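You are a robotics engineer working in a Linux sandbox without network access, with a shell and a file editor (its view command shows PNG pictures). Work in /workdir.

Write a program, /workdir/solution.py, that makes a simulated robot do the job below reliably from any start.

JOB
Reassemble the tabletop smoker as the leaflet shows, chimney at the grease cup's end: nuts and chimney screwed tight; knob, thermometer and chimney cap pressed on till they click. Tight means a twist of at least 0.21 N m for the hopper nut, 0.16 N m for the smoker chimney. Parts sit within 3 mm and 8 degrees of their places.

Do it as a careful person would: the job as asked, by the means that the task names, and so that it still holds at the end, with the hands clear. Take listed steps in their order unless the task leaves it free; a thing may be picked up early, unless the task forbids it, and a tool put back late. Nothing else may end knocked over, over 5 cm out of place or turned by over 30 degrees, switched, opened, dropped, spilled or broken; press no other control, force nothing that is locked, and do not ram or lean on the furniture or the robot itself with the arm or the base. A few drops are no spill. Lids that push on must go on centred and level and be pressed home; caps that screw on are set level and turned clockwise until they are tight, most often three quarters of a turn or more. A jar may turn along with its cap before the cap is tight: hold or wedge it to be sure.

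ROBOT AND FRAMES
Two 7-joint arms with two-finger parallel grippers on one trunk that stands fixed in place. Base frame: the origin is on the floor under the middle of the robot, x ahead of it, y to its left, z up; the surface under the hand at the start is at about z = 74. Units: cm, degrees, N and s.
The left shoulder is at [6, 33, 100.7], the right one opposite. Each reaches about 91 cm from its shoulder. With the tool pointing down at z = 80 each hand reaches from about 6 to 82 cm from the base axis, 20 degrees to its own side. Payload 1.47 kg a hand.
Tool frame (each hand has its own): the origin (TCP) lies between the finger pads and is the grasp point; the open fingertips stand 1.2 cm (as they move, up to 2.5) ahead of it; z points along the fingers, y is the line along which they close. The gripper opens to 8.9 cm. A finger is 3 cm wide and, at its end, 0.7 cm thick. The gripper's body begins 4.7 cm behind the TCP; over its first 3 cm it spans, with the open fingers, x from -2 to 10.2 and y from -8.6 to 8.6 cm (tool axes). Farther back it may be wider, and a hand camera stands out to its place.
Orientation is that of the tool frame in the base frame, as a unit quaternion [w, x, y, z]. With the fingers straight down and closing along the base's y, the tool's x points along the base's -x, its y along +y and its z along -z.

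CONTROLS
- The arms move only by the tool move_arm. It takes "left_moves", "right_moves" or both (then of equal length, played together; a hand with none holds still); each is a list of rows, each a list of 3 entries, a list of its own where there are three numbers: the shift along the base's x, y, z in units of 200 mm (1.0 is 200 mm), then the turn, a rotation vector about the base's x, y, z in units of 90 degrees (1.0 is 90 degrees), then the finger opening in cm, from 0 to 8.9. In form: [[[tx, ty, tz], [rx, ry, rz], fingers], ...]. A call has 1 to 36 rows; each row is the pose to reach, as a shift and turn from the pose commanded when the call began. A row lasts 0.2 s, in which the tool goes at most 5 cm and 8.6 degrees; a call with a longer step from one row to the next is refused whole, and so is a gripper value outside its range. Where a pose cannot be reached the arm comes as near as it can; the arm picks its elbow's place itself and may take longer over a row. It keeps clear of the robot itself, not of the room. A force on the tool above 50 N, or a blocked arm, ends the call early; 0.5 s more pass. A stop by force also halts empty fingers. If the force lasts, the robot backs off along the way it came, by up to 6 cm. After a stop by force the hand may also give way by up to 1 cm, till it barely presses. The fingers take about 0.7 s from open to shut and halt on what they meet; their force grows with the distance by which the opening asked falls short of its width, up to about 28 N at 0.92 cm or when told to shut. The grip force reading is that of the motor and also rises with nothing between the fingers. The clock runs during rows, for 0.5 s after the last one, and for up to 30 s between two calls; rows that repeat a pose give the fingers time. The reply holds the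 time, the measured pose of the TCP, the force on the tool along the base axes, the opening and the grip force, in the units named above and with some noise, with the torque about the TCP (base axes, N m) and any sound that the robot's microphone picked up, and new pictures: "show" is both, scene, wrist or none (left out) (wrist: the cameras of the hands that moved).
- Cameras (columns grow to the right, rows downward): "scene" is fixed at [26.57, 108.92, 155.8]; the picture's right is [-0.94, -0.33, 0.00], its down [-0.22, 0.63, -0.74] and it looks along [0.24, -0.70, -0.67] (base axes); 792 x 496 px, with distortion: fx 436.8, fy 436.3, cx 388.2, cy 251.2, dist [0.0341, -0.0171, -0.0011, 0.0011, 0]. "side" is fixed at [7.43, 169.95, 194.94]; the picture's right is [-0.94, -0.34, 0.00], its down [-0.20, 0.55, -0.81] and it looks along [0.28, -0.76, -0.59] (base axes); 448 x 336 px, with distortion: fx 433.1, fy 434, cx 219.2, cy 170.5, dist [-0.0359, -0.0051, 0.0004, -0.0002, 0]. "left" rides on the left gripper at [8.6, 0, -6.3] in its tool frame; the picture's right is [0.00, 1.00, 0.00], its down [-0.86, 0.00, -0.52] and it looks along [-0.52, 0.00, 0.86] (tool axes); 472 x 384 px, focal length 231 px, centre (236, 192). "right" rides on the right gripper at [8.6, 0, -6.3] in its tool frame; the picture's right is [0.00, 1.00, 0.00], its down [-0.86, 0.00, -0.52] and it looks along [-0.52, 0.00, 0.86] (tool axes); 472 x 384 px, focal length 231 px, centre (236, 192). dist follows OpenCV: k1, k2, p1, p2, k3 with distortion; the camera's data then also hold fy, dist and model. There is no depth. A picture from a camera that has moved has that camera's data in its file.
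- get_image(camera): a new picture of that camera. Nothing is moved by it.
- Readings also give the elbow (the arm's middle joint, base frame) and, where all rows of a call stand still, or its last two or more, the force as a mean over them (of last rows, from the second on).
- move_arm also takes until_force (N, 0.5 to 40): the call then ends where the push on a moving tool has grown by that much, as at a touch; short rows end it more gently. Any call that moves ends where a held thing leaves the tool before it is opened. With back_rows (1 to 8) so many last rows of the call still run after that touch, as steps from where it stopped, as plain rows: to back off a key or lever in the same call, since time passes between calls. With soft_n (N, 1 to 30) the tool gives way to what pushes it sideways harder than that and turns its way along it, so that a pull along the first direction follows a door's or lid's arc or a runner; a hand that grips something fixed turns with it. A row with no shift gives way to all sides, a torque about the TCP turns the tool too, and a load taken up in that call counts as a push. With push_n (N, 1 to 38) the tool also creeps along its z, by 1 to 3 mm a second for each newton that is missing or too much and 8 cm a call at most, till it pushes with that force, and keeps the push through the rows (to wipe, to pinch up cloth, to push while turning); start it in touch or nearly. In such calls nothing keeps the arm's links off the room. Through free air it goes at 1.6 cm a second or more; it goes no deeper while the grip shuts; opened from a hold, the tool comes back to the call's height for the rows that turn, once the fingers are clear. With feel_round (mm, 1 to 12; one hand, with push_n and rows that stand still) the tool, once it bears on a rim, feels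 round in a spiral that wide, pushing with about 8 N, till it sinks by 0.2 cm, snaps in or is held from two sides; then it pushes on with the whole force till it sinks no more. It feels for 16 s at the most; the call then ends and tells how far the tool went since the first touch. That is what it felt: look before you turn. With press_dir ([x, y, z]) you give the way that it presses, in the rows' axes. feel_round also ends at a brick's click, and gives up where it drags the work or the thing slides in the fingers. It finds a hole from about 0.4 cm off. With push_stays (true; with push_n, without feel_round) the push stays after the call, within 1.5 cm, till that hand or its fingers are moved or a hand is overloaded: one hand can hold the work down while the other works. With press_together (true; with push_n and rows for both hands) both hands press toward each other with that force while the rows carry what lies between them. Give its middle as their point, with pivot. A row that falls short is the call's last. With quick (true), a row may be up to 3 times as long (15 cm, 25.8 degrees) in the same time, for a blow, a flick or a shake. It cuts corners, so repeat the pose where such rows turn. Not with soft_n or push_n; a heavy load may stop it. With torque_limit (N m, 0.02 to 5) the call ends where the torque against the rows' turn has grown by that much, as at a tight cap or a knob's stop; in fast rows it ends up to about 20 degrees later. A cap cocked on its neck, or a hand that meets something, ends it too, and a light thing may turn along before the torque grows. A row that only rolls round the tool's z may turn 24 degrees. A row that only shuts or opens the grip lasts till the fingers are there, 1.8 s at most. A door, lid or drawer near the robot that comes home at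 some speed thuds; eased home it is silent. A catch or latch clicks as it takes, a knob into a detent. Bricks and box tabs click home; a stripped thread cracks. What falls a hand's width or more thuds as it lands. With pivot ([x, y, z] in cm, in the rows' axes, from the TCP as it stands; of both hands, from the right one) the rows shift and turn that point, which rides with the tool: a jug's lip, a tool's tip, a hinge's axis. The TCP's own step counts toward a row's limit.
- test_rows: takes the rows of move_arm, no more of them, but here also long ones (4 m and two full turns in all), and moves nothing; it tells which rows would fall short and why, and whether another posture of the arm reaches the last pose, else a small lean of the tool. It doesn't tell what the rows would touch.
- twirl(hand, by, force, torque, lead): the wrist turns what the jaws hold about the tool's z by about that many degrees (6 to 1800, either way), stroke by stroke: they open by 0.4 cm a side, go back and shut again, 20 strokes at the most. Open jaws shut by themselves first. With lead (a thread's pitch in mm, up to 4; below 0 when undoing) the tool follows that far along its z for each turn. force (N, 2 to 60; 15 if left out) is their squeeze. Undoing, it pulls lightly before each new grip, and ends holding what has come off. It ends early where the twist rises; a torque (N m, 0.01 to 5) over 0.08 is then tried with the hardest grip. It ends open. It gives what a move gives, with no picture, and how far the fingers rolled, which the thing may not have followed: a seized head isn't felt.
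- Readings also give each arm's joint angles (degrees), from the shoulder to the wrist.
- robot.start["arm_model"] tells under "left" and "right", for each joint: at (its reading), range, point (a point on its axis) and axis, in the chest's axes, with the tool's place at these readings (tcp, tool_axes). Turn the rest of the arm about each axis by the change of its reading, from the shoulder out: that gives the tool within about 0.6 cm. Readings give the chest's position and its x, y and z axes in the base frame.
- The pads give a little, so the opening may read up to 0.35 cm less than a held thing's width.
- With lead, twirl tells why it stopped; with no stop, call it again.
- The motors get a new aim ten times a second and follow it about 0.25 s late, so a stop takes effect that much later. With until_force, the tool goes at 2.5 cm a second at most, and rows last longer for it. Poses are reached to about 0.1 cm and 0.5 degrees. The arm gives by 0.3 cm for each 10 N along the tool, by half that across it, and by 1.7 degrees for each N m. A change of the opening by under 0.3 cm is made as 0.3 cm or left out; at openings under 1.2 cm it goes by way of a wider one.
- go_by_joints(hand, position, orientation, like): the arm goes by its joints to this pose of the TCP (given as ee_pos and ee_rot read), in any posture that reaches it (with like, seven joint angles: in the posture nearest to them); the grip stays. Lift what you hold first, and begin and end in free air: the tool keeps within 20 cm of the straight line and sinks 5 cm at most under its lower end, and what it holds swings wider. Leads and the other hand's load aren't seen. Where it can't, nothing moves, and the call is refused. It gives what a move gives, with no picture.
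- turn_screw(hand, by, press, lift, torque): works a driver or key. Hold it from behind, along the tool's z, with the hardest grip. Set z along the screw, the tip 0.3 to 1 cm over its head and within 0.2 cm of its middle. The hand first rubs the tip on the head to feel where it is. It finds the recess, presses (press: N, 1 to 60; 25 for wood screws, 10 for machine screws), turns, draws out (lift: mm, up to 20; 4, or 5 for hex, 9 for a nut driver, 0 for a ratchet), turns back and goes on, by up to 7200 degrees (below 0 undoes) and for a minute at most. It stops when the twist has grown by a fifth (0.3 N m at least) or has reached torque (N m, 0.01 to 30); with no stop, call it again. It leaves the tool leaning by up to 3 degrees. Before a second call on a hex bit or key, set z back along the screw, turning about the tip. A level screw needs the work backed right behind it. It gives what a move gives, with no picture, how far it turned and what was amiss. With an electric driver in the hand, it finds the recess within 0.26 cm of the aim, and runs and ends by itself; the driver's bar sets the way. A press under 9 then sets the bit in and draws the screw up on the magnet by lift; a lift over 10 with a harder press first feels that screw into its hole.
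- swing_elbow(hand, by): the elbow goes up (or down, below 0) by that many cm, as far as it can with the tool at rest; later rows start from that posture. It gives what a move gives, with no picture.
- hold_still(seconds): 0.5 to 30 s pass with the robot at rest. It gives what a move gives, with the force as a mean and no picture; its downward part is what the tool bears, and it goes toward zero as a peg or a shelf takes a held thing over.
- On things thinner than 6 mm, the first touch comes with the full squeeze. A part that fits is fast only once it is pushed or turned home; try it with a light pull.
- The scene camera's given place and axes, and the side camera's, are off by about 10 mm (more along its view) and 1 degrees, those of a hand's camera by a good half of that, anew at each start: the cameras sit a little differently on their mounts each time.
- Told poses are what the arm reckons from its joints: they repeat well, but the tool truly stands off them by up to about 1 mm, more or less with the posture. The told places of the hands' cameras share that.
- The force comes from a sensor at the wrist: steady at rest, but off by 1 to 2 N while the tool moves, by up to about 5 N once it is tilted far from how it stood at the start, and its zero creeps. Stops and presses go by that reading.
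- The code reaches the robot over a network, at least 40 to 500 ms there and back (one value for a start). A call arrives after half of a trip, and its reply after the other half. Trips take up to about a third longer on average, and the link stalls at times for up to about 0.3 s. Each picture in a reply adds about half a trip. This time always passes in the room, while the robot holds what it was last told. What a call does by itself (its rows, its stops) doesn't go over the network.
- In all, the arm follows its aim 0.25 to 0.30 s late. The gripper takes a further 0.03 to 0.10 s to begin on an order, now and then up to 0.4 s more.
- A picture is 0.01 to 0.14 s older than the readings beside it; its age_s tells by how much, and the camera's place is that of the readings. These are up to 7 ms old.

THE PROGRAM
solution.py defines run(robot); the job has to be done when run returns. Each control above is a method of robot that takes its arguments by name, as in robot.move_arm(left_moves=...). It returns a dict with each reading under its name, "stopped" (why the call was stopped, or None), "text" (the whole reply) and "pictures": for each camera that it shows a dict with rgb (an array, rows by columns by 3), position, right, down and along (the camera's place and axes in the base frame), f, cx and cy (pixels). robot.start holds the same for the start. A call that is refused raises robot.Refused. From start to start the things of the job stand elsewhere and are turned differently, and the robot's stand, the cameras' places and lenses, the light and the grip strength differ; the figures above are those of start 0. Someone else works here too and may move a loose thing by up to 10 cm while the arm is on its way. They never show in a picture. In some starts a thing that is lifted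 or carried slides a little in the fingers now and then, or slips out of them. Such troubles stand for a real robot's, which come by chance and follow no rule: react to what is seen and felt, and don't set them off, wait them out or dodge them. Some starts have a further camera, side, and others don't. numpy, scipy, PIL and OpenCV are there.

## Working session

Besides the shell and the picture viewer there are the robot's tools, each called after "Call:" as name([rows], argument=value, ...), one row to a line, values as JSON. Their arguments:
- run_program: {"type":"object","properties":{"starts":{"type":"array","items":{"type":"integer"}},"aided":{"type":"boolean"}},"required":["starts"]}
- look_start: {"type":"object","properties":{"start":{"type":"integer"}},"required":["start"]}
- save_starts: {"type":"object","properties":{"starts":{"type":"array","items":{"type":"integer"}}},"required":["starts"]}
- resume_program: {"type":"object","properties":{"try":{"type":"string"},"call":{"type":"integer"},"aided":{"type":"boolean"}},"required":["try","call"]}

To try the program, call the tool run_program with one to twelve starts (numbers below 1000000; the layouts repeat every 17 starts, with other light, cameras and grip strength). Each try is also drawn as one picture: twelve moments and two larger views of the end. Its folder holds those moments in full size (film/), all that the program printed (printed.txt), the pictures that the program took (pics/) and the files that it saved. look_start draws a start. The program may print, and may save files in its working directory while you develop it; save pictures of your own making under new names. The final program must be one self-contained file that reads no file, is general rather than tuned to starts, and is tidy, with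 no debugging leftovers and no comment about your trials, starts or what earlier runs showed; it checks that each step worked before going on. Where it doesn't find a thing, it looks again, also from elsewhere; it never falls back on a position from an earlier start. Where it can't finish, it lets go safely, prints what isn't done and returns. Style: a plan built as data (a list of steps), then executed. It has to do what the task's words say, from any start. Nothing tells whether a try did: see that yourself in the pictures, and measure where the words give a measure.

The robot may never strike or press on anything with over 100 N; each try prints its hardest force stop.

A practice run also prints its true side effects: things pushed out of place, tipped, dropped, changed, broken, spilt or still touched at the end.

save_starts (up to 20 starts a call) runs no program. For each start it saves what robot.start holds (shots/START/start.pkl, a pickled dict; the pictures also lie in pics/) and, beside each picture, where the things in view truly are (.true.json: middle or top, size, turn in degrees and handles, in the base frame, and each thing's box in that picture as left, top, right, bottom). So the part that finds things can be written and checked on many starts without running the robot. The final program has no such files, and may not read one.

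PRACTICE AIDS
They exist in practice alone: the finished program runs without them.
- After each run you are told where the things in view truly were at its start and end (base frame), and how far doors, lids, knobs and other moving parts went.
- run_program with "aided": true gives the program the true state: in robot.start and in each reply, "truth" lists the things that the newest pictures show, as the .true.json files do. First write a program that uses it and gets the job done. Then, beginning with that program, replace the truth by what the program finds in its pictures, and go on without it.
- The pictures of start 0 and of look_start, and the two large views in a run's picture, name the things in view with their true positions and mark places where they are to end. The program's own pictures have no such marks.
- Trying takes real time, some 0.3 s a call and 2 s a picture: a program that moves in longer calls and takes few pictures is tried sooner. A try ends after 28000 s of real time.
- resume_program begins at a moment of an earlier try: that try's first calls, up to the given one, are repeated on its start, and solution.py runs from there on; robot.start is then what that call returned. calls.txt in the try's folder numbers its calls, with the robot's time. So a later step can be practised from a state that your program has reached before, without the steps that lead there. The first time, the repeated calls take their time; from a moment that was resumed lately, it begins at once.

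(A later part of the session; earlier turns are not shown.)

```bash
cd /workdir; cat src/70_job.py
```

```text
# ---------------------------------------------------------------- the plan
# Each step seats a part on its host. The part goes straight down from `rise` over its seat and has found its way in
# when it stops less than `slack` above it. `click` marks a press fit.

Thread = namedtuple("Thread", "pitch turns torque")
Step = namedtuple("Step", "kind host seat rise slack click thread", defaults=(0.25, False, None))
PLAN = [
    Step("knob", "smoker", at(28.3, -7.3, 7.0), 2.2, 0.6, click=True),
    Step("fan", "smoker", at(28.3, 8.2, 7.0), 2.3),
    Step("motor", "smoker", at(28.3, 0, 7.0), 2.1),
    Step("auger", "smoker", at(19.5, 0, 5.9), 3.0),
    Step("hopper", "smoker", at(19.5, 0, 7.4), 3.4),
    Step("nut", "smoker", at(19.5, 9.2, 14.45), 2.9, 1.2, thread=Thread(0.125, 6, 0.21)),
    Step("nut", "smoker", at(19.5, -9.2, 14.45), 2.9, 1.2, thread=Thread(0.125, 6, 0.21)),
    Step("guard", "hopper", at(z=6.1), 4.0),
    Step("cover", "hopper", at(z=8.6), 1.8),
    Step("cup", "smoker", at(-16.8, 0, 2.8), 2.9),
    Step("pot", "smoker", at(z=3.0), 2.0),
    Step("plate", "pot", at(z=0.4), 4.3),
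    Step("baffle", "smoker", at(z=3.0), 5.0),
    Step("pan", "smoker", at(z=9.6), 5.0),
    Step("grate", "smoker", at(6.37, 0, 11.6), 3.0),
    Step("grate", "smoker", at(-6.37, 0, 11.6), 3.0),
    Step("hood", "smoker", at(0, 0, 12.8, 180), 4.0),
    Step("thermometer", "hood", at(-8.8, 1.2, 4.2), 4.0, 2.2, click=True),
    Step("chimney", "hood", at(9.2, -1.2, 6.6), 2.5, 0.95, thread=Thread(0.18, 3, 0.16)),
    Step("cap", "chimney", at(z=7.1), 2.5, 0.9, click=True),
]

# Where the left arm's camera looks from: x, y, z, roll and pitch. The right arm's views mirror them.
FIRST_VIEWS = [(38, 62, 107, 130, 5), (40, 38, 107, 160, 20), (42, 12, 107, 90, 5),
               (60, 2, 109, 145, -8), (63, 18, 107, 230, -5), (72, 16, 107, 170, -22),
               (72, 36, 107, 190, -15), (66, 60, 107, 200, -15), (53, 46, 107, 185, 0)]
TOUCHES = [0.18 * heading(a) for a in range(0, 360, 90)] + [0.35 * heading(a) for a in range(45, 405, 45)]
SLIDES = np.arange(0, 1.6, 0.3)
ATTEMPTS = 7


class Hands:
    """The two arms at work over the table: moving, looking, taking and putting."""

    def __init__(self, robot):
        self.scene = Scene()
        self.arms = [Arm(robot, side) for side in ("left", "right")]

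    # ---- moving and looking

    def fly(self, arm, goal, opening=None):
        """Bring the hand to a pose, or as near above it as there is room, with the other arm out of the way."""
        for other in self.arms:
            if not other.parked and (other is not arm or arm.tangled and not arm.load):
                self.park(other)
        self.travel(arm, goal, opening)

    def park(self, arm):
        self.travel(arm, frame([32, arm.sign * 58, 104], tool_axes(180 + arm.sign * 20)))
        if arm.tangled:
            arm.straighten()
        arm.parked = True

    def travel(self, arm, goal, opening=None):
        step, angle = (2.8, 6.0) if arm.load else (6.0, 14.0)
        relief, opening = Relief(self.scene.blockers()), arm.opening if opening is None or arm.load else opening
        if opening > arm.opening:
            depth = relief.depths(arm.pose[None], hand_points(opening))[Relief.NEAR, 0] + 0.5
            if depth > 0:
                arm.rise(depth)
        for attempt in range(3):
            path = flight(arm, goal, max(opening, arm.gap) if arm.load else opening, self.scene, step, angle)
            arrived = arm.move(path, opening, step=1.5 * step, angle=1.2 * angle, quick=not arm.load)
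            self.check_load(arm)
            if arm.reply["stopped"]:
                raise Trouble(f"the {arm.side} hand was {arm.reply['stopped']}")
            arm.raise_elbow()
            if arrived:
                return
            LOG.note("SHORTFALL", arm.side, (path[-1][:3, 3] - arm.pose[:3, 3]).round(1), turn_between(arm.pose, path[-1]).round(), arm.joints)
            if attempt == 1 and not arm.load:
                arm.move([shifted(arm.pose, [5 * (arm.pose[0, 3] < 25), 0, 6])])
                arm.straighten()
        arm.misses.append(goal)
        raise Trouble(f"the {arm.side} arm does not reach that far")

    def check_load(self, arm):
        thing = arm.load
        if thing and arm.gap - arm.opening < min(0.5, thing.pinch.width / 2):
            thing.pose = arm.pose @ thing.hold
            thing.pose[2, 3] = self.scene.level
            thing.holder, thing.lost, arm.load = None, True, None
            raise Trouble(f"the {thing.kind} slipped out of the fingers")

    def look(self, arm):
        arm.stay(2, show="wrist")
        self.check_load(arm)
        return View(arm)

    def approach(self, arm, hover):
        """Go to a pose by way of one that has the camera above it; gives the pictures from both."""
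        aside = unit(hover[:3, 0] * [1, 1, 0])
        self.fly(arm, arm.within_reach(shifted(hover, 3 * UP - 6 * aside)), WIDE)
        first = self.look(arm)
        self.fly(arm, hover)
        return [first, self.look(arm)]

    def bring(self, arm, hover):
        """Carry the load to a pose and see how it lies in the fingers; gives the picture."""
        self.fly(arm, hover)
        self.come_down(arm, hover)
        return self.follow_slide(arm)

    def come_down(self, arm, *tools, opening=None):
        """Go straight down to a pose, and on to further ones, through what should be free air; tells whether it was."""
        above = shifted(tools[0], max(arm.pose[2, 3] - tools[0][2, 3], 0) * UP)
        if opening is not None or not close_to(arm.pose, above, 0.3, 2):
            arm.move([above], opening, step=1.0, angle=4, rest=3)
            self.check_load(arm)
        if not close_to(arm.pose, arm.aim, 0.15, 1):
            LOG.note("SYNC", (arm.pose - arm.aim)[:3, 3].round(2), turn_between(arm.aim, arm.pose).round(1))
            arm.aim = arm.pose
        if len(tools) > 1 or not close_to(arm.pose, tools[0], 0.1, 1):
            arm.move(tools, step=0.45, until_force=7)
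            self.check_load(arm)
        return close_to(arm.pose, tools[-1], 0.35, 4)

    def look_at(self, point, views):
        """Add a picture of a point from above, from another side than in the given ones."""
        arm, tool = viewpoint(self.arms, self.scene.airspace(), point, views)
        if tool is not None:
            with contextlib.suppress(Trouble):
                self.fly(arm, tool, WIDE)
                views.append(self.look(arm))

    def look_over(self, views, low, high, count):
        """Add pictures of the places, within the bounds, that the given pictures show worst."""
        tried, enough = [], len(views) + count
        while len(views) < enough and len(tried) < 4 * count:
            tried.append(self.scene.blind_spot(views, low, high, tried))
            self.look_at(tried[-1], views)

    def survey(self):
        """Calibrate the cameras and find the smoker and its parts."""
        scene, views = self.scene, []
        for arm in self.arms:
            for x, y, z, roll, pitch in FIRST_VIEWS:
                with contextlib.suppress(Trouble):
                    self.fly(arm, arm.within_reach(camera_at(x, arm.sign * y, z, arm.sign * roll, pitch)))
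                    views.append(self.look(arm))
            own = [view for view in views if view.arm is arm]
            arm.mount = mount_from_features(own)
            for view in own:
                view.update()
            arm.wood = wood_tone(own)
        for looks in (5, 5, 0):
            if scene.survey(views) or not looks:
                break
            self.look_over(views, scene.table.min(0), scene.table.max(0), looks)
        scene.adjust(views, self.arms)
        for thing in scene.things:
            thing.views = views
        LOG.keep("survey", self, None, views)

    def relocate(self, thing):
        """Find a lost thing: round about its last place, then all over the table."""
        views, table, last = [], self.scene.table, thing.middle
        close, near = ((last[:2] - reach, last[:2] + reach) for reach in thing.solid.radius + np.array([9, 20]))
        whole = table.min(0) - 4, table.max(0) + 4
        for bounds, looks, least in ((close, 3, 0.42), (near, 4, 0.33), (whole, 10, 0.33), (near, 3, 0.23)):
            self.look_over(views, *bounds, looks)
            LOG.keep("relocate", self, thing, views)
            if bounds is close:
                self.scene.review(views, last, 6 + thing.solid.radius)
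            if self.scene.find_again(thing, views, *bounds, least):
                return
        raise Trouble(f"the {thing.kind} is not to be found")

    # ---- taking and putting

    def take(self, thing, move):
        """Grip a thing and lift it, unless it lies so far from where it was that the move has to be planned anew."""
        arm, width, planned = move.arm, move.pinch.width, thing.plain_pose @ move.grip
        LOG.note("take", thing.kind, arm.side, "tilt %.0f cost %.1f" % (length(lean_of(planned)), move.cost))
        views = self.approach(arm, shifted(planned, HOVER * UP))
        LOG.keep("take", self, thing, views)
        thing.lost = True
        if not self.scene.refine(thing, views):
            raise Trouble(f"the {thing.kind} is not where it was")
        tool = thing.plain_pose @ move.grip
        if not close_to(tool, planned, 1.0, 8):
            thing.lost = False
            return
        thing.shunned.append(move.grip)
        if not self.come_down(arm, withdrawn(tool), tool, opening=move.opening):
            raise Trouble(f"the fingers met something on their way down to the {thing.kind}")
        arm.stay(1, width - SQUEEZE)
        view = self.look(arm)
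        LOG.note("gap %.2f of %.2f" % (arm.gap, width), "force", arm.force)
        if not max(width - 0.3, width / 2) < arm.gap < width + 0.3:
            arm.stay(2, move.opening)
            raise Trouble(f"the fingers did not close on the {thing.kind}")
        thing.lost, thing.askew, thing.holder, arm.load = False, False, arm, thing
        thing.pinch, thing.spin, thing.grip = move.pinch, inverse(thing.plain_pose) @ thing.pose, move.grip
        thing.seen, thing.slid, thing.views = self.in_hand(view, thing.hold)[0], False, []
        LOG.keep("grip", self, thing, [view])
        lifted = arm.rise(2.0, step=0.4, until_force=15)
        self.check_load(arm)
        if not lifted:
            self.let_go(arm)
            thing.askew = True
            raise Trouble(f"the {thing.kind} is caught on something")
        thing.shunned.pop()

    def in_hand(self, view, hold, slide=0.0):
        """The held thing's pose in the tool's frame, fitted from that much lower, and how well the picture shows it.
        A large thing may also swing in the fingers."""
        thing, pose, closing = view.arm.load, shifted(view.tool @ hold, -slide * UP), view.tool[:3, 1]
        level = unit(np.cross(closing, UP))
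        swing = (5, 6, 0.3) if thing.kind == "hood" else (0, 3 * (thing.solid.radius > 4.5), 0)
        lever = pose[:3, 3] - carry(pose @ inverse(thing.spin), thing.pinch.centre)
        freedom = spread((0.06, 0.03, 0.1), swing, np.array([level, closing, np.cross(level, closing)]).T, lever)
        for _ in range(2):
            pose, edges = fit(thing.solid, pose, [view], freedom, self.scene.blockers())
        return inverse(view.tool) @ pose, edges

    def follow_slide(self, arm):
        """Look at the load, and allow for a slide or a swing in the fingers that shows clearly; gives the picture."""
        thing, view = arm.load, self.look(arm)
        holds, edges = zip(*(self.in_hand(view, thing.seen, slide) for slide in SLIDES))
        best = (np.array(edges) - 0.1 * (SLIDES > 0) - 0.03 * SLIDES).argmax()
        change, centre = holds[best] @ inverse(thing.seen), carry(inverse(thing.grip), thing.pinch.centre)
        shift, swing = carry(change, centre) - centre, turn_vector(change[:3, :3])
        LOG.note("SLIDE", thing.kind, best, shift.round(2), swing.round(1), np.round(edges, 2) if max(edges) > edges[0] + 0.05 else "%.2f" % edges[0])
        slid = length(shift) > 0.25
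        change = frame(centre + shift * slid, turn(swing * (length(swing) > 2))) @ frame(-centre)
        thing.grip, thing.seen, thing.slid = thing.grip @ inverse(change), change @ thing.seen, thing.slid or slid
        return view

    def lower(self, arm, tool):
        """Go down to a pose, and a little beyond, until the load bears on something."""
        last = -0.7 - arm.load.slid
        heights = np.arange(arm.pose[2, 3] - tool[2, 3], last, -0.14)
        arm.move([shifted(tool, height * UP) for height in [*heights, last]], until_force=4)
        self.check_load(arm)

    def let_go(self, arm):
        thing = arm.load
        thing.pose, thing.holder, arm.load = arm.pose @ thing.hold, None, None
        arm.stay(2, arm.gap + LET_GO_BY)
        arm.move([withdrawn(arm.aim)], step=0.8)

    def set_down(self, thing, spot):
        """Put the held thing on the table."""
        arm = thing.holder
        self.bring(arm, shifted(spot @ thing.grip, 2.5 * UP))
        self.come_down(arm, shifted(spot @ thing.grip, 2 * UP))
        self.lower(arm, spot @ thing.grip)
        LOG.note("DOWN", thing.kind, "short %.2f" % (arm.pose - spot @ thing.grip)[2, 3], "tilt %.0f" % length(lean_of(arm.pose)), spot[:2, 3], "part tilt %.0f" % tilt_of(spot))
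        self.let_go(arm)
        if tilt_of(spot) > 3:
            rest = resting(thing.solid, spot) if tilt_of(spot) > 70 else at(yaw=yaw_of(spot))
            spot, thing.fallen = at(*carry(spot, thing.solid.middle)[:2], self.scene.level) @ rest, True
        thing.pose = spot @ thing.spin

    def push_out(self, thing, arm, tool, shift):
        """Push a thing along with the shut fingertips."""
        LOG.note("SWEEP", thing.kind, arm.side, tool[:3, 3], shift, "tilt %.0f" % length(lean_of(tool)))
        self.fly(arm, shifted(tool, HOVER * UP), 0)
        if self.come_down(arm, tool):
            arm.move([shifted(tool, shift)], step=0.45, until_force=10)
            thing.pose = shifted(thing.pose, arm.pose[:3, 3] - tool[:3, 3])
            arm.move([shifted(arm.pose, -0.5 * unit(shift))])
        arm.rise(HOVER, step=1.0)

    def free_hands(self):
        """Put down whatever is held, on a free spot if one can be reached, and lift the hands clear."""
        for arm in self.arms:
            move = arm.load and Router(self.scene, self.arms, arm.load).aside()
            if move and np.isfinite(move.cost):
                with contextlib.suppress(Trouble):
                    self.set_down(arm.load, move.goal)
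            if arm.load:
                arm.load.lost = True
                arm.rise(-25, step=0.3, until_force=4)
                self.let_go(arm)
            if arm.gap > arm.opening + 0.3:
                arm.stay(2, arm.gap + LET_GO_BY)
            if not arm.parked and arm.pose[2, 3] < TABLE + 32:
                arm.rise(HOVER, step=1.0)


class Job(Hands):
    """The steps of the assembly."""

    def assign(self):
        """The smoker, and a part for each step of the plan; a part that was not seen starts out as lost."""
        spare, parts = list(self.scene.things), []
        for kind in ["smoker"] + [step.kind for step in PLAN]:
            found = [thing for thing in spare if thing.kind == kind]
            if found:
                spare.remove(found[0])
            elif kind == "smoker":
                raise Trouble("the smoker is not to be found")
            else:
                found = [Thing(kind, at(*self.scene.table.mean(0), TABLE))]
                found[0].lost = True
                self.scene.things += found
            parts.append(found[0])
        return parts[1:]

    def persist(self, action):
        """Try an action until it works."""
        for arm in self.arms:
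            arm.misses = []
        for attempts_left in range(ATTEMPTS)[::-1]:
            try:
                return action()
            except Exception as trouble:
                LOG.note("TROUBLE", trouble)
                if not attempts_left:
                    raise
                print(f"Trying again: {trouble}.")
                self.free_hands()

    def deliver(self, thing, choose):
        """Move a part as `choose` picks it from a router, until it is in the hand with a move that can be made."""
        for _ in range(5):
            if thing.lost:
                self.relocate(thing)
            if thing.seated:
                return None
            move = choose(Router(self.scene, self.arms, thing))
            if np.isinf(move.cost):
                self.make_room(thing)
            elif thing.holder:
                return move
            else:
                self.take(thing, move)
        raise Trouble(f"no arm gets a hold of the {thing.kind}")

    def make_room(self, thing):
        """Move a loose part that keeps the fingers from this one, or else push this one out; then look at it again."""
        if thing.holder:
            raise Trouble(f"the {thing.kind} cannot be taken on with this grip")
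        loose = [other for other in self.scene.standing(thing) if other.kind in GRIPS and not other.seated]
        for other in sorted(loose, key=lambda other: length(other.middle - thing.middle) - other.solid.radius)[:3]:
            without = Scene()
            without.things = self.scene.standing(other)
            if np.isfinite(Router(without, self.arms, thing).taking.min()) and np.isfinite(Router(self.scene, self.arms, other).aside().cost):
                if np.isinf(Router(self.scene, self.arms, thing).taking.min()):
                    return self.bring_forward(other)
        cost, *push = Router(self.scene, self.arms, thing).sweep()
        if thing.fallen and np.isfinite(cost):
            self.push_out(thing, *push)
        thing.lost = True

    def clear_way(self, parts):
        """Bring forward the parts that the growing smoker would put out of reach."""
        future, poses = Scene(), {"smoker": self.scene.all("smoker")[0].pose}
        future.things, hemmed_in = list(self.scene.things), []
        for step, thing in zip(PLAN, parts):
            later = 0 if thing.lost else Router(future, self.arms, thing).taking.min()
            if later > 7 and Router(self.scene, self.arms, thing).taking.min() + 2 < later:
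                hemmed_in.append(thing)
            poses[step.kind] = poses[step.host] @ step.seat
            future.things[future.things.index(thing)] = Thing(step.kind, poses[step.kind])
        LOG.note("HEMMED", [t.kind for t in hemmed_in])
        return hemmed_in

    def bring_forward(self, thing):
        self.set_down(thing, self.deliver(thing, Router.aside).goal)

    def install(self, step, thing):
        host = self.scene.all(step.host)[0]
        period = 20 if step.kind in ROUND else RESTS[step.kind][0][1]
        for _ in range(6):
            goals = [host.pose @ step.seat @ at(yaw=angle) for angle in range(0, 360, period)]
            move = self.deliver(thing, lambda router: router.route(goals, step.rise))
            if move is None:
                break
            if any(move.goal is goal for goal in goals):
                self.seat(thing, step, host, inverse(host.pose) @ move.goal)
            else:
                self.set_down(thing, move.goal)
        else:
            raise Trouble(f"the {step.kind} does not get to its place")
        seat = host.pose @ step.seat
        if step.click:
            self.press(thing, seat)
        if step.thread:
            self.screw(thing, seat, step.thread)
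        thing.pose[2, 3] = seat[2, 3]

    def seat(self, thing, step, host, place):
        """Put the held part in its place on the host, and see that it lies there."""
        arm, fastened = thing.holder, step.click or step.thread
        thing.bound_for = None if fastened else host.pose @ place @ thing.spin
        for other in self.arms:
            other.clicked = False
        for _ in range(2):
            view = self.bring(arm, shifted(host.pose @ place @ thing.grip, step.rise * UP))
            LOG.keep("seat", self, thing, [view], host)
            self.scene.refit_host(host, [view], self.scene.blockers(host) + [(thing.solid, view.tool @ thing.hold)])
            self.come_down(arm, shifted(host.pose @ place @ thing.grip, step.rise * UP))
            if self.settle(thing, host.pose @ place, step.slack):
                break
            arm.rise(step.rise, step=0.6)
        else:
            thing.shunned.append(thing.grip)
            raise Trouble(f"the {thing.kind} does not go into its place")
        self.let_go(arm)
        thing.seated, thing.seatings = True, thing.seatings + 1
        if not fastened:
            self.inspect(thing, arm, host, place @ thing.spin)

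    def settle(self, thing, seat, slack):
        """Lower the load to its seat and feel for the way in where it bears on a rim; tells whether it went in."""
        arm = thing.holder

        def short():
            return (arm.pose @ inverse(thing.grip))[2, 3] - seat[2, 3]

        def is_in():
            return short() < slack + 0.25 * thing.slid

        def touch(offset):
            tool = shifted(seat @ thing.grip, offset)
            arm.rise(0.4, rest=2)
            arm.aim = arm.pose
            arm.move([shifted(tool, short() * UP)], rest=1)
            self.lower(arm, tool)
            LOG.note("TOUCH", offset[:2].round(2), "%.2f" % short())
            return is_in()

        def look_again():
            LOG.keep("touch", self, thing, [self.follow_slide(arm)])

        def touch_about():
            any(map(touch, TOUCHES))

        def feel_round():
            if not touch(0 * UP):
                arm.stay(2, push_n=8, feel_round=3.5, press_dir=[0, 0, -1])
                self.check_load(arm)

        self.lower(arm, seat @ thing.grip)
        LOG.note("SEAT", thing.kind, "short %.2f" % short(), arm.force)
        for search in (look_again, feel_round if thing.kind in ROUND else touch_about, feel_round):
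            if not is_in():
                search()
                LOG.note("SEARCH", thing.kind, search.__name__, "short %.2f" % short(), ((arm.pose @ inverse(thing.grip))[:2, 3] - seat[:2, 3]).round(2))
        return is_in()

    def inspect(self, thing, arm, host, place):
        """Look whether a part that has been let go lies true in its seat; if it is not seen there, it counts as lost."""
        thing.views = views = self.approach(arm, shifted(arm.pose, (HOVER - 2.5) * UP))
        for looks, least in ((0, 0.38), (1, 0.27)):
            if looks:
                self.look_at(thing.middle, views)
            self.scene.refit_host(host, views, self.scene.blockers(host))
            thing.pose = thing.bound_for = host.pose @ place
            LOG.keep("check", self, thing, views, host)
            guess = self.scene.in_seat(thing, views)
            thing.pose = guess.pose
            thing.seated = guess.score > least and thing.centred
            if thing.seated:
                return
        thing.lost = guess.score <= least

    def press(self, thing, seat):
        """Press a part home with the shut fingertips until it clicks."""
        arm, tool = Router(self.scene, self.arms, thing).poke()
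        for force in (30, 36, 40):
            if any(other.clicked for other in self.arms):
                return
            self.fly(arm, shifted(tool, 2 * UP), 0)
            self.come_down(arm, shifted(tool, 0.6 * UP))
            arm.move([shifted(tool, (seat[2, 3] - thing.pose[2, 3] - 1.7) * UP)], step=0.12, until_force=force)
            LOG.note("PRESS", thing.kind, force, arm.clicked, "%.2f" % (arm.pose[2, 3] - tool[2, 3] + thing.pose[2, 3] - seat[2, 3]))
            arm.move([shifted(tool, 2 * UP)], step=1.0)
        if not arm.clicked:
            thing.seated, thing.askew = False, True
            raise Trouble(f"the {thing.kind} does not click")

    def screw(self, thing, seat, thread):
        """Turn a part clockwise, stroke by stroke, until it is tight."""
        arm, start, span = Router(self.scene, self.arms, thing).stroke()
        width, axis, margins = GRIPS[thing.kind][0].width, thing.pose[:3, 3].copy(), [0.02, 0.04, 0.06]
        LOG.note("SCREW", thing.kind, arm.side, "span", span, "tilt %.0f" % length(lean_of(start)), "high %.2f" % (axis[2] - seat[2, 3]))

        def grip(angle, sink=0.0):
            return shifted(turned_about(start, axis, -angle), thing.pose[:3, 3] - axis - sink * UP)

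        self.fly(arm, shifted(start, 3 * UP), width + OPEN_BY)
        if not self.come_down(arm, start, opening=width + LET_GO_BY):
            raise Trouble(f"the fingers met something on their way down to the {thing.kind}")
        arm.stay(3)
        idle_force, idle_torque, angle = arm.force, arm.torque, 0.0
        for count in range(int(600 * thread.turns / span) + 4):
            back = [grip(a) for a in np.linspace(angle, 0, 2 + int(angle / 22))]
            arm.move(back, width + LET_GO_BY, width - SQUEEZE, angle=24, rest=2, quick=True)
            if abs(arm.gap - width) > 0.3:
                arm.stay(2, width + LET_GO_BY)
                thing.seated, thing.lost = False, True
                raise Trouble(f"the fingers did not close on the {thing.kind}")
            first_roll, angles = arm.roll, np.linspace(0, span, 1 + int(np.ceil(span / 12)))[1:]
            free = arm.move([grip(a, 0.03 + thread.pitch * a / 360) for a in angles], angle=24, quick=True, torque_limit=0.14)
            LOG.note("STROKE", count, free, "%.0f" % (first_roll - arm.roll), (arm.force - idle_force).round(1), "%.2f" % (arm.torque - idle_torque)[2], "z %.2f" % (thing.pose[2, 3] - seat[2, 3]), (thing.pose[:2, 3] - axis[:2]).round(2))
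            thing.pose[:2, 3] += np.clip(0.007 * (arm.force - idle_force)[:2], -0.04, 0.04)
            most = 0.0
            for _ in range(0 if free else int(min(span + 8 - first_roll + arm.roll, 42) / 3)):
                arm.move([turned_about(arm.aim, thing.pose[:3, 3], -3)], rest=2)
                lever = (arm.pose[:3, 3] - thing.pose[:3, 3]) / 100
                most = max(most, (arm.torque - idle_torque + np.cross(lever, arm.force - idle_force))[2])
                LOG.note("CREEP", "%.2f" % (arm.torque - idle_torque + np.cross(lever, arm.force - idle_force))[2])
                if most > thread.torque + margins[-1]:
                    arm.stay(2, width + LET_GO_BY)
                    arm.rise(2.5, step=0.8)
                    return
            if most > thread.torque / 2 and len(margins) > 1:
                margins.pop()
            angle = first_roll - arm.roll
            thing.pose[2, 3] = max(thing.pose[2, 3] - thread.pitch * angle / 360, seat[2, 3])
        arm.stay(2, width + LET_GO_BY)
        raise Trouble(f"the {thing.kind} does not get tight")


def run(robot):
    job, done = Job(robot), 0
    try:
        job.survey()
        parts = job.assign()
        for thing in job.clear_way(parts):
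            job.persist(lambda: job.bring_forward(thing))
        for step, thing in zip(PLAN, parts):
            job.persist(lambda: job.install(step, thing))
            done += 1
        print("The smoker is assembled.")
    except Exception as trouble:
        print(f"Stopped: {trouble}. Not fitted: {', '.join(step.kind for step in PLAN[done:])}.")
    for action in (job.free_hands, *[lambda arm=arm: job.park(arm) for arm in job.arms]):
            action()
```

```bash
cd /workdir; cat src/50_scene.py
```

```text
# ---------------------------------------------------------------- what lies where

WORKSPACE = (10, -85), (125, 95)
SEARCH_ORDER = (["smoker", "hood"],
                ["pan", "grate", "grate", "hopper", "cover", "guard", "baffle", "cradle", "stand"],
                ["leaflet"],
                ["nut", "nut", "motor", "fan", "knob", "cup", "pot", "plate", "cap", "thermometer", "chimney"],
                ["auger"])
FIXTURES = ("leaflet", "cradle", "stand")
# Parts whose seats leave them room, and how far off the middle they may lie.
ROOMY = {"guard": 0.09, "cover": 0.09, "baffle": 0.13, "pan": 0.13, "grate": 0.13}
Guess = namedtuple("Guess", "score pose kind askew")


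class Thing:
    def __init__(self, kind, pose):
        self.kind, self.solid, self.pose = kind, SOLIDS[kind], pose
        self.lost = self.fallen = self.askew = self.seated = self.slid = False
        self.shunned, self.views, self.bound_for, self.seatings = [], [], None, 0
        # While it is held: the arm, the kind of pinch, the tool's pose in the plain frame, the thing's own pose in
        # that frame, and how it appeared in the tool's frame when it was gripped.
        self.holder = self.pinch = self.grip = self.spin = self.seen = None

    @property
    def hold(self):
        """The held thing's pose in the tool's frame."""
        return inverse(self.grip) @ self.spin

    @property
    def middle(self):
        return carry(self.pose, self.solid.middle)

    @property
    def plain_pose(self):
        """The pose without the spin about a round thing's axis, which makes no difference to a grip."""
        if self.kind == "auger":
            side = unit(np.cross(UP, self.pose[:3, 0]))
            return frame(self.pose[:3, 3], np.array([self.pose[:3, 0], side, np.cross(self.pose[:3, 0], side)]).T)
        if self.kind in ROUND:
            axis = self.pose[:3, 2]
            side = unit(np.cross(UP, axis) if 15 < tilt_of(self.pose) < 165 else np.cross(axis, [1, 0, 0]))
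            return frame(self.pose[:3, 3], np.array([np.cross(side, axis), side, axis]).T)
        return self.pose

    @property
    def centred(self):
        """Whether it lies in the middle of its seat; each time that it is put there, a little more is allowed."""
        return length((self.pose - self.bound_for)[:2, 3]) < ROOMY.get(self.kind, np.inf) + 0.07 * self.seatings

    def covers(self, point):
        return cv2.pointPolygonTest(footprint(self.solid, self.pose), tuple(map(float, point[:2])), False) > 0


def resting_freedom(kind, pose, scale=1.0, askew=False):
    """How a thing at rest may differ from a pose; the auger may lean on its cradle and slip along its thread."""
    solid = SOLIDS[kind]
    shift, lever = scale * min(0.2 + solid.radius / 25, 0.7), pose[:3, 3] - carry(pose, solid.middle)
    angle = min(np.degrees(shift / solid.radius), 6)
    if kind == "auger":
        return np.c_[spread([shift] * 3, (0, 5 * scale, 3 * scale), turn([0, 0, yaw_of(pose)])),
                     np.kron([1, 200], pose[:3, 0]) * shift]
    if askew:
        return spread([shift] * 3, [1.3 * angle] * 3, lever=lever)
    return spread((shift, shift, 0), (0, 0, angle), lever=lever)


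def between_ends(pose, views, blockers):
    """The auger's pose, screwed along its thread to where the pictures show the ends of its shaft."""
    shifts, window = np.arange(-3, 3, 0.02), np.r_[np.linspace(0.2, 1, 30), np.linspace(-1, -0.2, 30)]
    steps = np.zeros(len(shifts))
    for view, k in itertools.product(views, SIGNS):
        end, axis = carry(pose, [4.93 * k, 0, 0]), pose[:3, 0]
        sight = end - view.eye
        points = end - 0.3 * np.sign(k * axis @ sight) * unit(sight - axis * (axis @ sight)) + shifts[:, None] * axis
        steel = colour_classes(sample(view.tones(), view.pixels(points)))[:, STEEL]
        seen = np.convolve(view.shows(points, blockers), np.ones(len(window)), "same") == len(window)
        steps += k * seen * np.convolve(steel, window[::-1], "same")
    return nudged(pose, np.kron([1, 200], pose[:3, 0]) * shifts[(steps - 0.5 * np.abs(shifts)).argmax()])


def pin_match(pose, views, blockers):
    """How well the pictures show the chimney's pin, which tells its ends apart."""
    pin, matches = np.linspace(7, 8.3, 8)[:, None] * UP, [np.zeros(2)]
    for view in views:
        hidden = SOLIDS["chimney"].hides(carry(inverse(pose), view.eye), pin, 0.7)
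        steel = colour_classes(sample(view.tones(), view.pixels(carry(pose, pin))))[:, STEEL]
        matches.append(steel[view.shows(carry(pose, pin), blockers) & ~hidden])
    return np.concatenate(matches).mean()


def square_fan(pose, before):
    """A fan on its face looks the same in four ways; gives the one that is nearest to how it was before."""
    turns = [frame(2.78 * UP, turn([0, a, 0]) @ turn([0, 0, b])) @ at(z=-2.78) for a in range(0, 360, 90) for b in (0, 180)]
    corners = SOLIDS["fan"].vertices
    return min((pose @ way for way in turns), key=lambda way: length((carry(way, corners) - carry(before, corners))[corners[:, 2] < 1, :2]))


class Relief:
    """The heights of things on a grid, as they are and widened by three margins."""
    CELL = 0.25
    EXACT, CLOSE, NEAR, FAR = range(4)

    def __init__(self, placed):
        self.size = (np.subtract(*WORKSPACE[::-1]) / self.CELL).astype(int)
        heights = np.full(self.size.prod(), TABLE, np.float32)
        for solid, pose in placed:
            points = carry(pose, solid.dust)
            points = points[np.argsort(points[:, 2])]
            cells = self.cells(points)
            heights[cells] = np.maximum(heights[cells], points[:, 2])
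        discs = [cv2.getStructuringElement(cv2.MORPH_ELLIPSE, (n, n)) for n in (1, 5, 11, 23)]
        self.maps = [cv2.dilate(heights.reshape(self.size), disc).ravel() for disc in discs]

    def cells(self, points):
        i, j = (np.clip((points[..., k] - WORKSPACE[0][k]) / self.CELL, 0, self.size[k] - 1).astype(np.int32) for k in (0, 1))
        return i * self.size[1] + j

    def depths(self, tools, body):
        """For each margin and each pose, how deep the body's points lie under the heights."""
        result = [np.zeros((4, 0))]
        for k in range(0, len(tools), 200):
            some = tools[k:k + 200].astype(np.float32)
            points = body @ some[:, :3, :3].transpose(0, 2, 1) + some[:, None, :3, 3]
            cells = self.cells(points)
            result.append([(heights[cells] - points[..., 2]).max(1) for heights in self.maps])
        return np.concatenate(result, 1)

    def forearm_depth(self, arm, tools):
        points = arm.forearm(tools)
        return (self.maps[self.FAR][self.cells(points)] + 6.5 - points[..., 2]).max(1)


def merit(guess):
    """A guess's score, less what its freedom to tilt or an unusual posture may have gained it by chance."""
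    return guess.score - 0.04 * guess.askew - 0.02 * (guess.kind not in ("auger", "chimney") and tilt_of(guess.pose) > 30)


def likeness(kind, pose, views, blockers):
    """How far the colours in the pictures, and the pin of a lying chimney, bear out a pose."""
    pin = 0.7 + 0.45 * pin_match(pose, views, blockers) if kind == "chimney" and tilt_of(pose) > 60 else 1
    return float(pin * (0.3 + 0.7 * colour_match(SOLIDS[kind], pose, views, blockers)))


def polished(guess, judge):
    """Start the fit again from poses round about, for as long as that makes it better."""
    for _ in range(4 if guess.score < 0.6 else 0):
        steps = resting_freedom(guess.kind, guess.pose, 1, guess.askew).T
        best = max((judge(nudged(guess.pose, k * step), guess.askew) for step in steps for k in (3, -3)), key=score_of)
        if best.score < guess.score + 0.02:
            break
        guess = best
    return guess


def chart_cell(kind):
    radius = SOLIDS[kind].radius
    return 0.3 if radius < 5.5 else 0.5 if radius < 12 else 0.9


def proposals(chart, kind, rests):
    """Poses at which a thing may rest on a chart's free cells: a list for each rank, from the likeliest down."""
    ranks = [[] for _ in range(RANKS)]
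    for pattern, (rest, period) in itertools.product(PATTERNS[kind], rests):
        found = chart.candidates(pattern, rest, period, chart.free)
        for poses, (score, pose) in zip(ranks, found):
            ways = [pose, pose @ ALIKE[kind]] if kind in ALIKE and (period == 360 or kind == "auger") else [pose]
            poses += ways * (score > 0.4 * found[0][0])
    return ranks


class Hunt:
    """The search for a thing that has fallen or been moved. Only edges that no other thing accounts for speak for it."""

    def __init__(self, scene, thing, views):
        self.scene, self.thing, self.views, self.blockers = scene, thing, views, scene.blockers(thing)
        self.relief, self.known = Relief(self.blockers), {}

    def is_new(self, view, pixels, tangents):
        """Which of these stretches of an outline do not run along another thing's."""
        if view not in self.known:
            each = [outline_in(view, other.solid, other.pose, self.scene.blockers(self.thing, other))
                    for other in self.scene.standing(self.thing)]
            self.known[view] = view.traces(*map(np.concatenate, zip(*each)))
        places, along = self.known[view]
        offsets = pixels[:, None] - places
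        beside, ahead = (np.abs((offsets * way).sum(2)) for way in (along[:, ::-1] * [-1, 1], along))
        return ~((beside < 2) & (ahead < 4.5) & (np.abs(tangents @ along.T) > 0.9)).any(1)

    def evidence(self, pose, views):
        """How much of the thing's outline the pictures show at this pose, and how much of it they should."""
        solid, found, sought = self.thing.solid, 0.0, 0.15
        for view in views:
            points, along = outline_in(view, solid, pose, self.blockers)
            if len(points) > 4:
                misses, weights, _ = nearest_edges(*edge_profiles(view, points, along, pose[:3, 3], 1.5))
                pixels, tangents = view.traces(points, along)
                _, spots, crowds = np.unique(np.round(pixels / 2.5) @ [1, 999], return_inverse=True, return_counts=True)
                girth = cv2.arcLength(cv2.convexHull(view.pixels(carry(pose, solid.vertices)).astype(np.float32)), True) / 2.5
                shares = self.is_new(view, pixels, tangents) / crowds[spots] / girth
                worth = 25 / length(view.eye - carry(pose, solid.middle))
                found += worth * shares @ (weights * np.exp(-0.5 * (misses / 0.7) ** 2))
                sought += worth * (shares.sum() + 0.15)
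        return np.array([found, sought])

    def weigh(self, guess):
        """The guess, scored by all pictures that show it and by whether a thing can lie so."""
        solid, pose = self.thing.solid, guess.pose
        views = best_views(self.views, solid, pose, 6, self.blockers, 0.05)
        found, sought = self.evidence(pose, views)
        points = carry(pose, solid.dust[::5])
        above, clear = (points[:, 2] - self.relief.maps[k][self.relief.cells(points)] for k in (Relief.EXACT, Relief.CLOSE))
        sound = (1 - 0.6 * ramp((above < -0.5).mean(), 0.1, 0.35)) * (1 - 0.6 * ramp(clear.min(), 0.3, 1.5))
        twins = [other for other in self.scene.standing(self.thing) if other.kind == guess.kind]
        sound *= all(length(carry(pose, solid.middle) - twin.middle) > 1.2 for twin in twins)
        return guess._replace(score=float(found / sought * sound * likeness(guess.kind, pose, views, self.blockers)))

    def judge(self, pose, askew=False):
        return self.weigh(self.scene.judge(self.thing.kind, pose, self.views, self.thing, askew))

    def right_way(self, guess):
        """The guess, or its like turned end for end where that explains more edges than chance would."""
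        if guess.kind not in ALIKE:
            return guess
        views = best_views(self.views, self.thing.solid, guess.pose, 6, self.blockers, 0.05)

        def surplus(way):
            return self.evidence(way.pose, views) @ [likeness(way.kind, way.pose, views, self.blockers), -0.27]

        return max(self.weigh(guess), self.judge(guess.pose @ ALIKE[guess.kind], guess.askew), key=surplus)

    def on_top(self, rests, low, high):
        """Poses at which the thing may have come to lie on or against other things."""
        thing, chart = self.thing, Chart(self.views, low, high, chart_cell(self.thing.kind))
        heights = self.relief.maps[Relief.CLOSE if thing.solid.radius < 3.5 else Relief.NEAR]
        support = heights[self.relief.cells(chart.places())] - TABLE
        steps, counts = np.unique(np.round(support / 0.7), return_counts=True)
        found = []
        for step in steps[np.argsort(-counts)[:9]]:
            where = (np.round(support / 0.7) == step) & chart.inside(self.scene.table)
            for rest, period in rests if where.any() else ():
                found += chart.candidates(thing.solid, at(z=np.median(support[where])) @ rest, period, where)[:3]
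        return [pose for _, pose in sorted(found, key=score_of)[-24:]] + [thing.bound_for] * (thing.bound_for is not None)

    def tumbled(self):
        """Poses in which the thing may have settled on whatever lies under its last place."""
        thing, dice, count = self.thing, np.random.default_rng(0), 300
        body = (np.r_[thing.solid.surface_points(300)[0], thinned(200, thing.solid.vertices)[0]] - thing.solid.probes.mean(0)).T

        def heights(turns, places):
            points = (turns.as_matrix() @ body).transpose(0, 2, 1)
            return (self.relief.maps[Relief.CLOSE][self.relief.cells(points[..., :2] + places[:, None])] - points[..., 2]).max(1)

        turns = Rotation.from_rotvec(dice.laplace(0, 0.25, (count, 3))) * Rotation.from_matrix(thing.pose[:3, :3])
        places = thing.middle[:2] + dice.laplace(0, 3.5, (count, 2))
        for size in np.geomspace(0.2, 0.015, 60):
            tips, shifts = dice.normal(0, (size, size, 0), (count, 3)), dice.normal(0, 5 * size, (count, 2))
            gain = heights(turns, places) - heights(Rotation.from_rotvec(tips) * turns, places + shifts)
            downhill = (gain > 0.4 * np.linalg.norm(shifts, axis=1))[:, None]
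            turns, places = Rotation.from_rotvec(tips * downhill) * turns, places + shifts * downhill
        poses = [frame([*place, z], axes) @ frame(-thing.solid.probes.mean(0))
                 for place, z, axes in zip(places, heights(turns, places), turns.as_matrix())]
        views = best_views(self.views, thing.solid, thing.pose, 4, (), 0.15)
        return sorted(poses, key=lambda pose: colour_match(thing.solid, pose, views, self.blockers))[-24:]

    def best_of(self, poses, askew):
        guesses = sorted((self.judge(pose, askew) for pose in poses), key=merit, reverse=True)
        return [self.right_way(polished(self.right_way(guess), self.judge)) for guess in guesses[:4] if guess.score > 0.5 * guesses[0].score]

    def within(self, low, high):
        """The best guess within these bounds."""
        kind = self.thing.kind
        rests, chart = RESTS[kind] + FALLEN.get(kind, []), self.scene.free_chart(self.views, low, high, chart_cell(kind), self.thing)
        found = [Guess(0.0, self.thing.pose, kind, False)] + self.best_of(sum(proposals(chart, kind, rests)[:18], []), False)
        if max(map(merit, found)) < 0.47:
            found += self.best_of(self.on_top(rests, low, high) + [guess.pose for guess in found[1:]], True)
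        if max(map(merit, found)) < 0.42 and self.thing.solid.radius > 4.5:
            found += self.best_of(self.tumbled(), True)
        return max(found, key=merit)


class Scene:
    def __init__(self):
        self.things, self.table, self.level = [], None, TABLE

    def all(self, kind):
        return [thing for thing in self.things if thing.kind == kind]

    def standing(self, *but):
        return [thing for thing in self.things if thing not in but and not thing.holder and not thing.lost]

    def blockers(self, *but):
        return [(thing.solid, thing.pose) for thing in self.standing(*but)]

    def airspace(self):
        """The relief over which the hands travel; a lost thing may lie on top of anything."""
        headroom = max((np.ptp(thing.solid.vertices[:, 2]) + 1 for thing in self.things if thing.lost), default=0)
        relief = Relief(self.blockers())
        relief.maps = [heights + np.float32(headroom) for heights in relief.maps]
        return relief

    def find_table(self, views):
        chart = Chart(views, *WORKSPACE, 0.5)
        wood = (chart.layer(TABLE)[WOOD] - chart.layer(TABLE)[BLUE] > 90).astype(np.uint8)
        wood = cv2.morphologyEx(wood, cv2.MORPH_OPEN, np.ones((5, 5)))
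        _, labels, sizes, _ = cv2.connectedComponentsWithStats(wood)
        cells = np.argwhere((sizes[:, cv2.CC_STAT_AREA] > 150)[labels] & (wood > 0))
        self.table = cv2.boxPoints(cv2.minAreaRect((chart.low + chart.cell * cells).astype(np.float32)))

    def judge(self, kind, pose, views, but=None, askew=False):
        """Fit a thing near a pose, and tell how convincing that is."""
        solid, blockers = SOLIDS[kind], self.blockers(but)
        views = best_views(views, solid, pose, 3, blockers, 0.15 if askew else 0.4)
        if not views:
            return Guess(0.0, pose, kind, askew)
        for _ in range(2 if askew or kind in ("auger", "leaflet") else 1):
            pose, edges = fit(solid, pose, views, resting_freedom(kind, pose, 1, askew), blockers)
        return Guess(edges * likeness(kind, pose, views, blockers), pose, kind, askew)

    def free_chart(self, views, low, high, cell, but=None):
        """A chart in which only the cells on the table that no thing stands on are free."""
        chart = Chart(views, low, high, cell)
        chart.free = cv2.dilate(chart.inside(self.table).astype(np.uint8), np.ones((3, 3))) > 0
        for thing in self.standing(but):
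            if thing.kind != "cradle":
                chart.free &= ~chart.inside(footprint(thing.solid, thing.pose))
        return chart

    def search(self, kinds, views, low, high, but=None):
        """Look for things of these kinds where no other thing is; gives the best explanation, thing by thing."""
        charts, guesses = {cell: self.free_chart(views, low, high, cell, but) for cell in set(map(chart_cell, kinds))}, []
        for kind in sorted(set(kinds)):
            ranks = proposals(charts[chart_cell(kind)], kind, RESTS[kind])
            for count, poses in enumerate(ranks):
                if count < 10 or sum(guess.kind == kind and guess.score > 0.4 for guess in guesses) < kinds.count(kind):
                    guesses += [self.judge(kind, pose, views, but) for pose in poses]
        wanted, result = list(kinds), []
        taken = [thing for thing in self.standing(but) if thing.kind not in ("cradle", "stand")]
        for guess in sorted(guesses, key=score_of, reverse=True):
            thing = Thing(guess.kind, guess.pose)
            if guess.kind in wanted and guess.score > 0.15 and not any(t.covers(thing.middle) or thing.covers(t.middle) for t in taken):
                wanted.remove(guess.kind)
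                taken.append(thing)
                result.append(polished(guess, lambda pose, askew: self.judge(thing.kind, pose, views, but)))
        return result

    def in_seat(self, thing, views):
        """How convincingly the pictures show a part in the seat that it was bound for.
        Along its bars, where the pictures tell little, a grate is held by the firebox's walls."""
        guess = self.judge(thing.kind, thing.bound_for, views, thing)
        if thing.kind == "grate":
            bars = thing.bound_for[:3, 1]
            guess = guess._replace(pose=shifted(guess.pose, bars * (bars @ (thing.bound_for - guess.pose)[:3, 3])))
        found, wanted = (Thing(thing.kind, pose).plain_pose for pose in (guess.pose, thing.bound_for))
        LOG.note("CHECK", thing.kind, "%.2f" % guess.score, (found[:3, 3] - wanted[:3, 3]).round(2), turn_between(wanted, found).round(1))
        return guess._replace(score=guess.score * close_to(found, wanted, 0.45 if thing.kind != "auger" else 1.0, 6))

    def find_again(self, thing, views, low, high, least):
        """Look for a thing within these bounds; tells whether it was seen with at least this merit."""
        hunt = Hunt(self, thing, views)
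        in_seat = thing.bound_for is not None and self.in_seat(thing, views)
        best = hunt.within(low, high)
        LOG.note("FIND", thing.kind, round(best.score, 2), carry(best.pose, thing.solid.middle).round(1), round(tilt_of(best.pose)), best.askew)
        if in_seat and in_seat.score > min(least + 0.05, 0.38) and hunt.weigh(in_seat).score > 0.85 * merit(best):
            best = in_seat
        elif merit(best) < least:
            return False
        thing.pose = square_fan(best.pose, thing.pose) if thing.kind == "fan" and tilt_of(best.pose) > 45 else best.pose
        thing.seated = best is in_seat and thing.centred
        thing.askew, thing.lost, thing.fallen, thing.views = best.askew, False, True, views
        return True

    def review(self, views, point, radius):
        """Look for the loose parts round a point that are no longer seen in their places."""
        for thing in self.standing():
            loose = not thing.seated and thing.kind not in FIXTURES + ("smoker",)
            if loose and length(thing.middle - point) < radius + thing.solid.radius:
                if self.judge(thing.kind, thing.pose, views, thing, thing.askew).score < 0.25:
                    reach = 8 + thing.solid.radius
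                    self.find_again(thing, views, thing.middle[:2] - reach, thing.middle[:2] + reach, 0.4)

    def refine(self, thing, views):
        """Fit a thing anew in pictures from close by; tells whether it is there."""
        kind, blockers, bounds = thing.kind, self.blockers(thing), (thing.middle[:2] - 9, thing.middle[:2] + 9)
        if thing.fallen:
            hunt = Hunt(self, thing, views)
            guess = polished(hunt.judge(thing.pose, thing.askew), hunt.judge)
            if merit(guess) < 0.47:
                guess = max(guess, hunt.within(*bounds), key=merit)
            if thing.views and close_to(Thing(kind, guess.pose).plain_pose, thing.plain_pose, 0.4, 8):
                hunt = Hunt(self, thing, views + best_views(thing.views, thing.solid, thing.pose, 3, blockers, 0.15))
            guess = hunt.right_way(guess)
            thing.askew = guess.askew
        else:
            guess = polished(self.judge(kind, thing.pose, views, thing, thing.askew),
                             lambda pose, askew: self.judge(kind, pose, views, thing, askew))
            others = self.search([kind], views, *bounds, thing) if thing.solid.radius < 5.5 and not thing.askew else []
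            if kind == "chimney" and tilt_of(thing.pose) > 60:
                others.append(self.judge(kind, guess.pose @ ALIKE[kind], views, thing))
            guess = max([guess] + [other._replace(score=other.score - 0.06) for other in others], key=score_of)
        if thing.solid.radius > 10 and close_to(guess.pose, thing.pose, 0.35, 1.5):
            views = views + best_views(thing.views, thing.solid, thing.pose, 3, blockers)
        freedom = np.c_[resting_freedom(kind, guess.pose, 0.5, thing.askew), spread((0, 0, 0.04))]
        pose, _ = fit(thing.solid, guess.pose, views, freedom, blockers, 0)
        if kind == "auger" and not thing.askew:
            pose = between_ends(pose, views, blockers)
        LOG.note("REFINE", kind, "score %.2f" % guess.score, "moved", (pose[:3, 3] - thing.pose[:3, 3]).round(2), "at", carry(pose, thing.solid.middle).round(2), "tilt %.0f" % tilt_of(pose))
        if guess.score > 0.3:
            thing.pose = square_fan(pose, thing.pose) if kind == "fan" and tilt_of(pose) > 45 else pose
        return guess.score > 0.3

    def refit_host(self, host, views, blockers):
        """Correct the pose of a part's host by what these pictures show of it."""
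        pose, edges = fit(host.solid, host.pose, views, spread((0.12, 0.12, 0.02), (0, 0, 0.3)), blockers, 6)
        LOG.note("HOST", host.kind, "edges %.2f" % edges, (pose - host.pose)[:3, 3].round(2))
        if edges > 0.38:
            host.pose = pose

    def survey(self, views):
        """Find all things afresh; tells whether the smoker and every part were seen well."""
        self.find_table(views)
        self.things, doubts = [], 0
        for kinds in SEARCH_ORDER:
            low, high = self.table.min(0) - 6, self.table.max(0) + 6
            if kinds == ["leaflet"]:
                low[0] = max([low[0]] + [smoker.pose[0, 3] for smoker in self.all("smoker")])
            found = self.search(kinds, views, low, high)
            LOG.note("FOUND", [(g.kind, round(g.score, 2)) for g in found])
            self.things += [Thing(guess.kind, guess.pose) for guess in found]
            doubts += sum(kind not in FIXTURES for kind in kinds)
            doubts -= sum(guess.kind not in FIXTURES and guess.score > 0.29 for guess in found)
        return not doubts

    def blind_spot(self, views, low, high, tried):
        """The place on the table, within the bounds, that the pictures show worst."""
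        chart, relief = Chart([], low, high, 3.0), Relief(self.blockers())
        places = chart.places().reshape(-1, 2)
        points = np.c_[places, relief.maps[Relief.EXACT][relief.cells(places)] + 0.5]
        shown = np.zeros(len(points))
        for view in views:
            shown += view.shows(points, self.blockers()) * unit(view.eye - points)[:, 2] ** 4
        for point in tried:
            shown += ramp(np.linalg.norm(points - point, axis=1), 12, 4)
        need = np.exp(-2 * shown).reshape(chart.size) * chart.inside(self.table) * (points[:, 2] < TABLE + 22).reshape(chart.size)
        return points[cv2.GaussianBlur(need, (0, 0), 1.7, borderType=cv2.BORDER_CONSTANT).argmax()]

    def adjust(self, views, arms):
        """Refine the cameras' mounts and the poses of all things together."""
        things = [thing for thing in self.things if thing.kind not in FIXTURES + ("auger",)]
        so_far = np.zeros(13 + 3 * len(things))
        for reach in (4, 3, 2, 1.5, 1.2):
            rows = []
            for view, (k, thing) in itertools.product(views, enumerate(things + [None])):
                if thing:
                    pose, found = thing.pose, solid_profiles([view], thing.solid, thing.pose, reach, self.blockers(thing))
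                else:
                    pose, found = view.tool, edge_profiles(view, *pad_edges(view), view.tool[:3, 3], reach)
                misses, weights, rates = nearest_edges(*found)
                whole, first = np.zeros((len(misses), len(so_far)), np.float32), 6 * arms.index(view.arm)
                whole[:, first:first + 6] = camera_rates(view, pose, rates)
                if thing:
                    whole[:, [13 + 3 * k, 14 + 3 * k, 12, 15 + 3 * k]] = rates[:, [0, 1, 2, 5]]
                rows.append((whole, misses, weights))
            step = robust_step(*map(np.concatenate, zip(*rows)), reach, so_far)
            so_far += step
            for k, arm in enumerate(arms):
                arm.mount = arm.mount @ nudged(np.eye(4), step[6 * k:6 * k + 6])
            for thing, (x, y, yaw) in zip(things, step[13:].reshape(-1, 3)):
                thing.pose = nudged(thing.pose, np.array([x, y, step[12], 0, 0, yaw]))
            self.level += step[12]
            for view in views:
                view.update()
```

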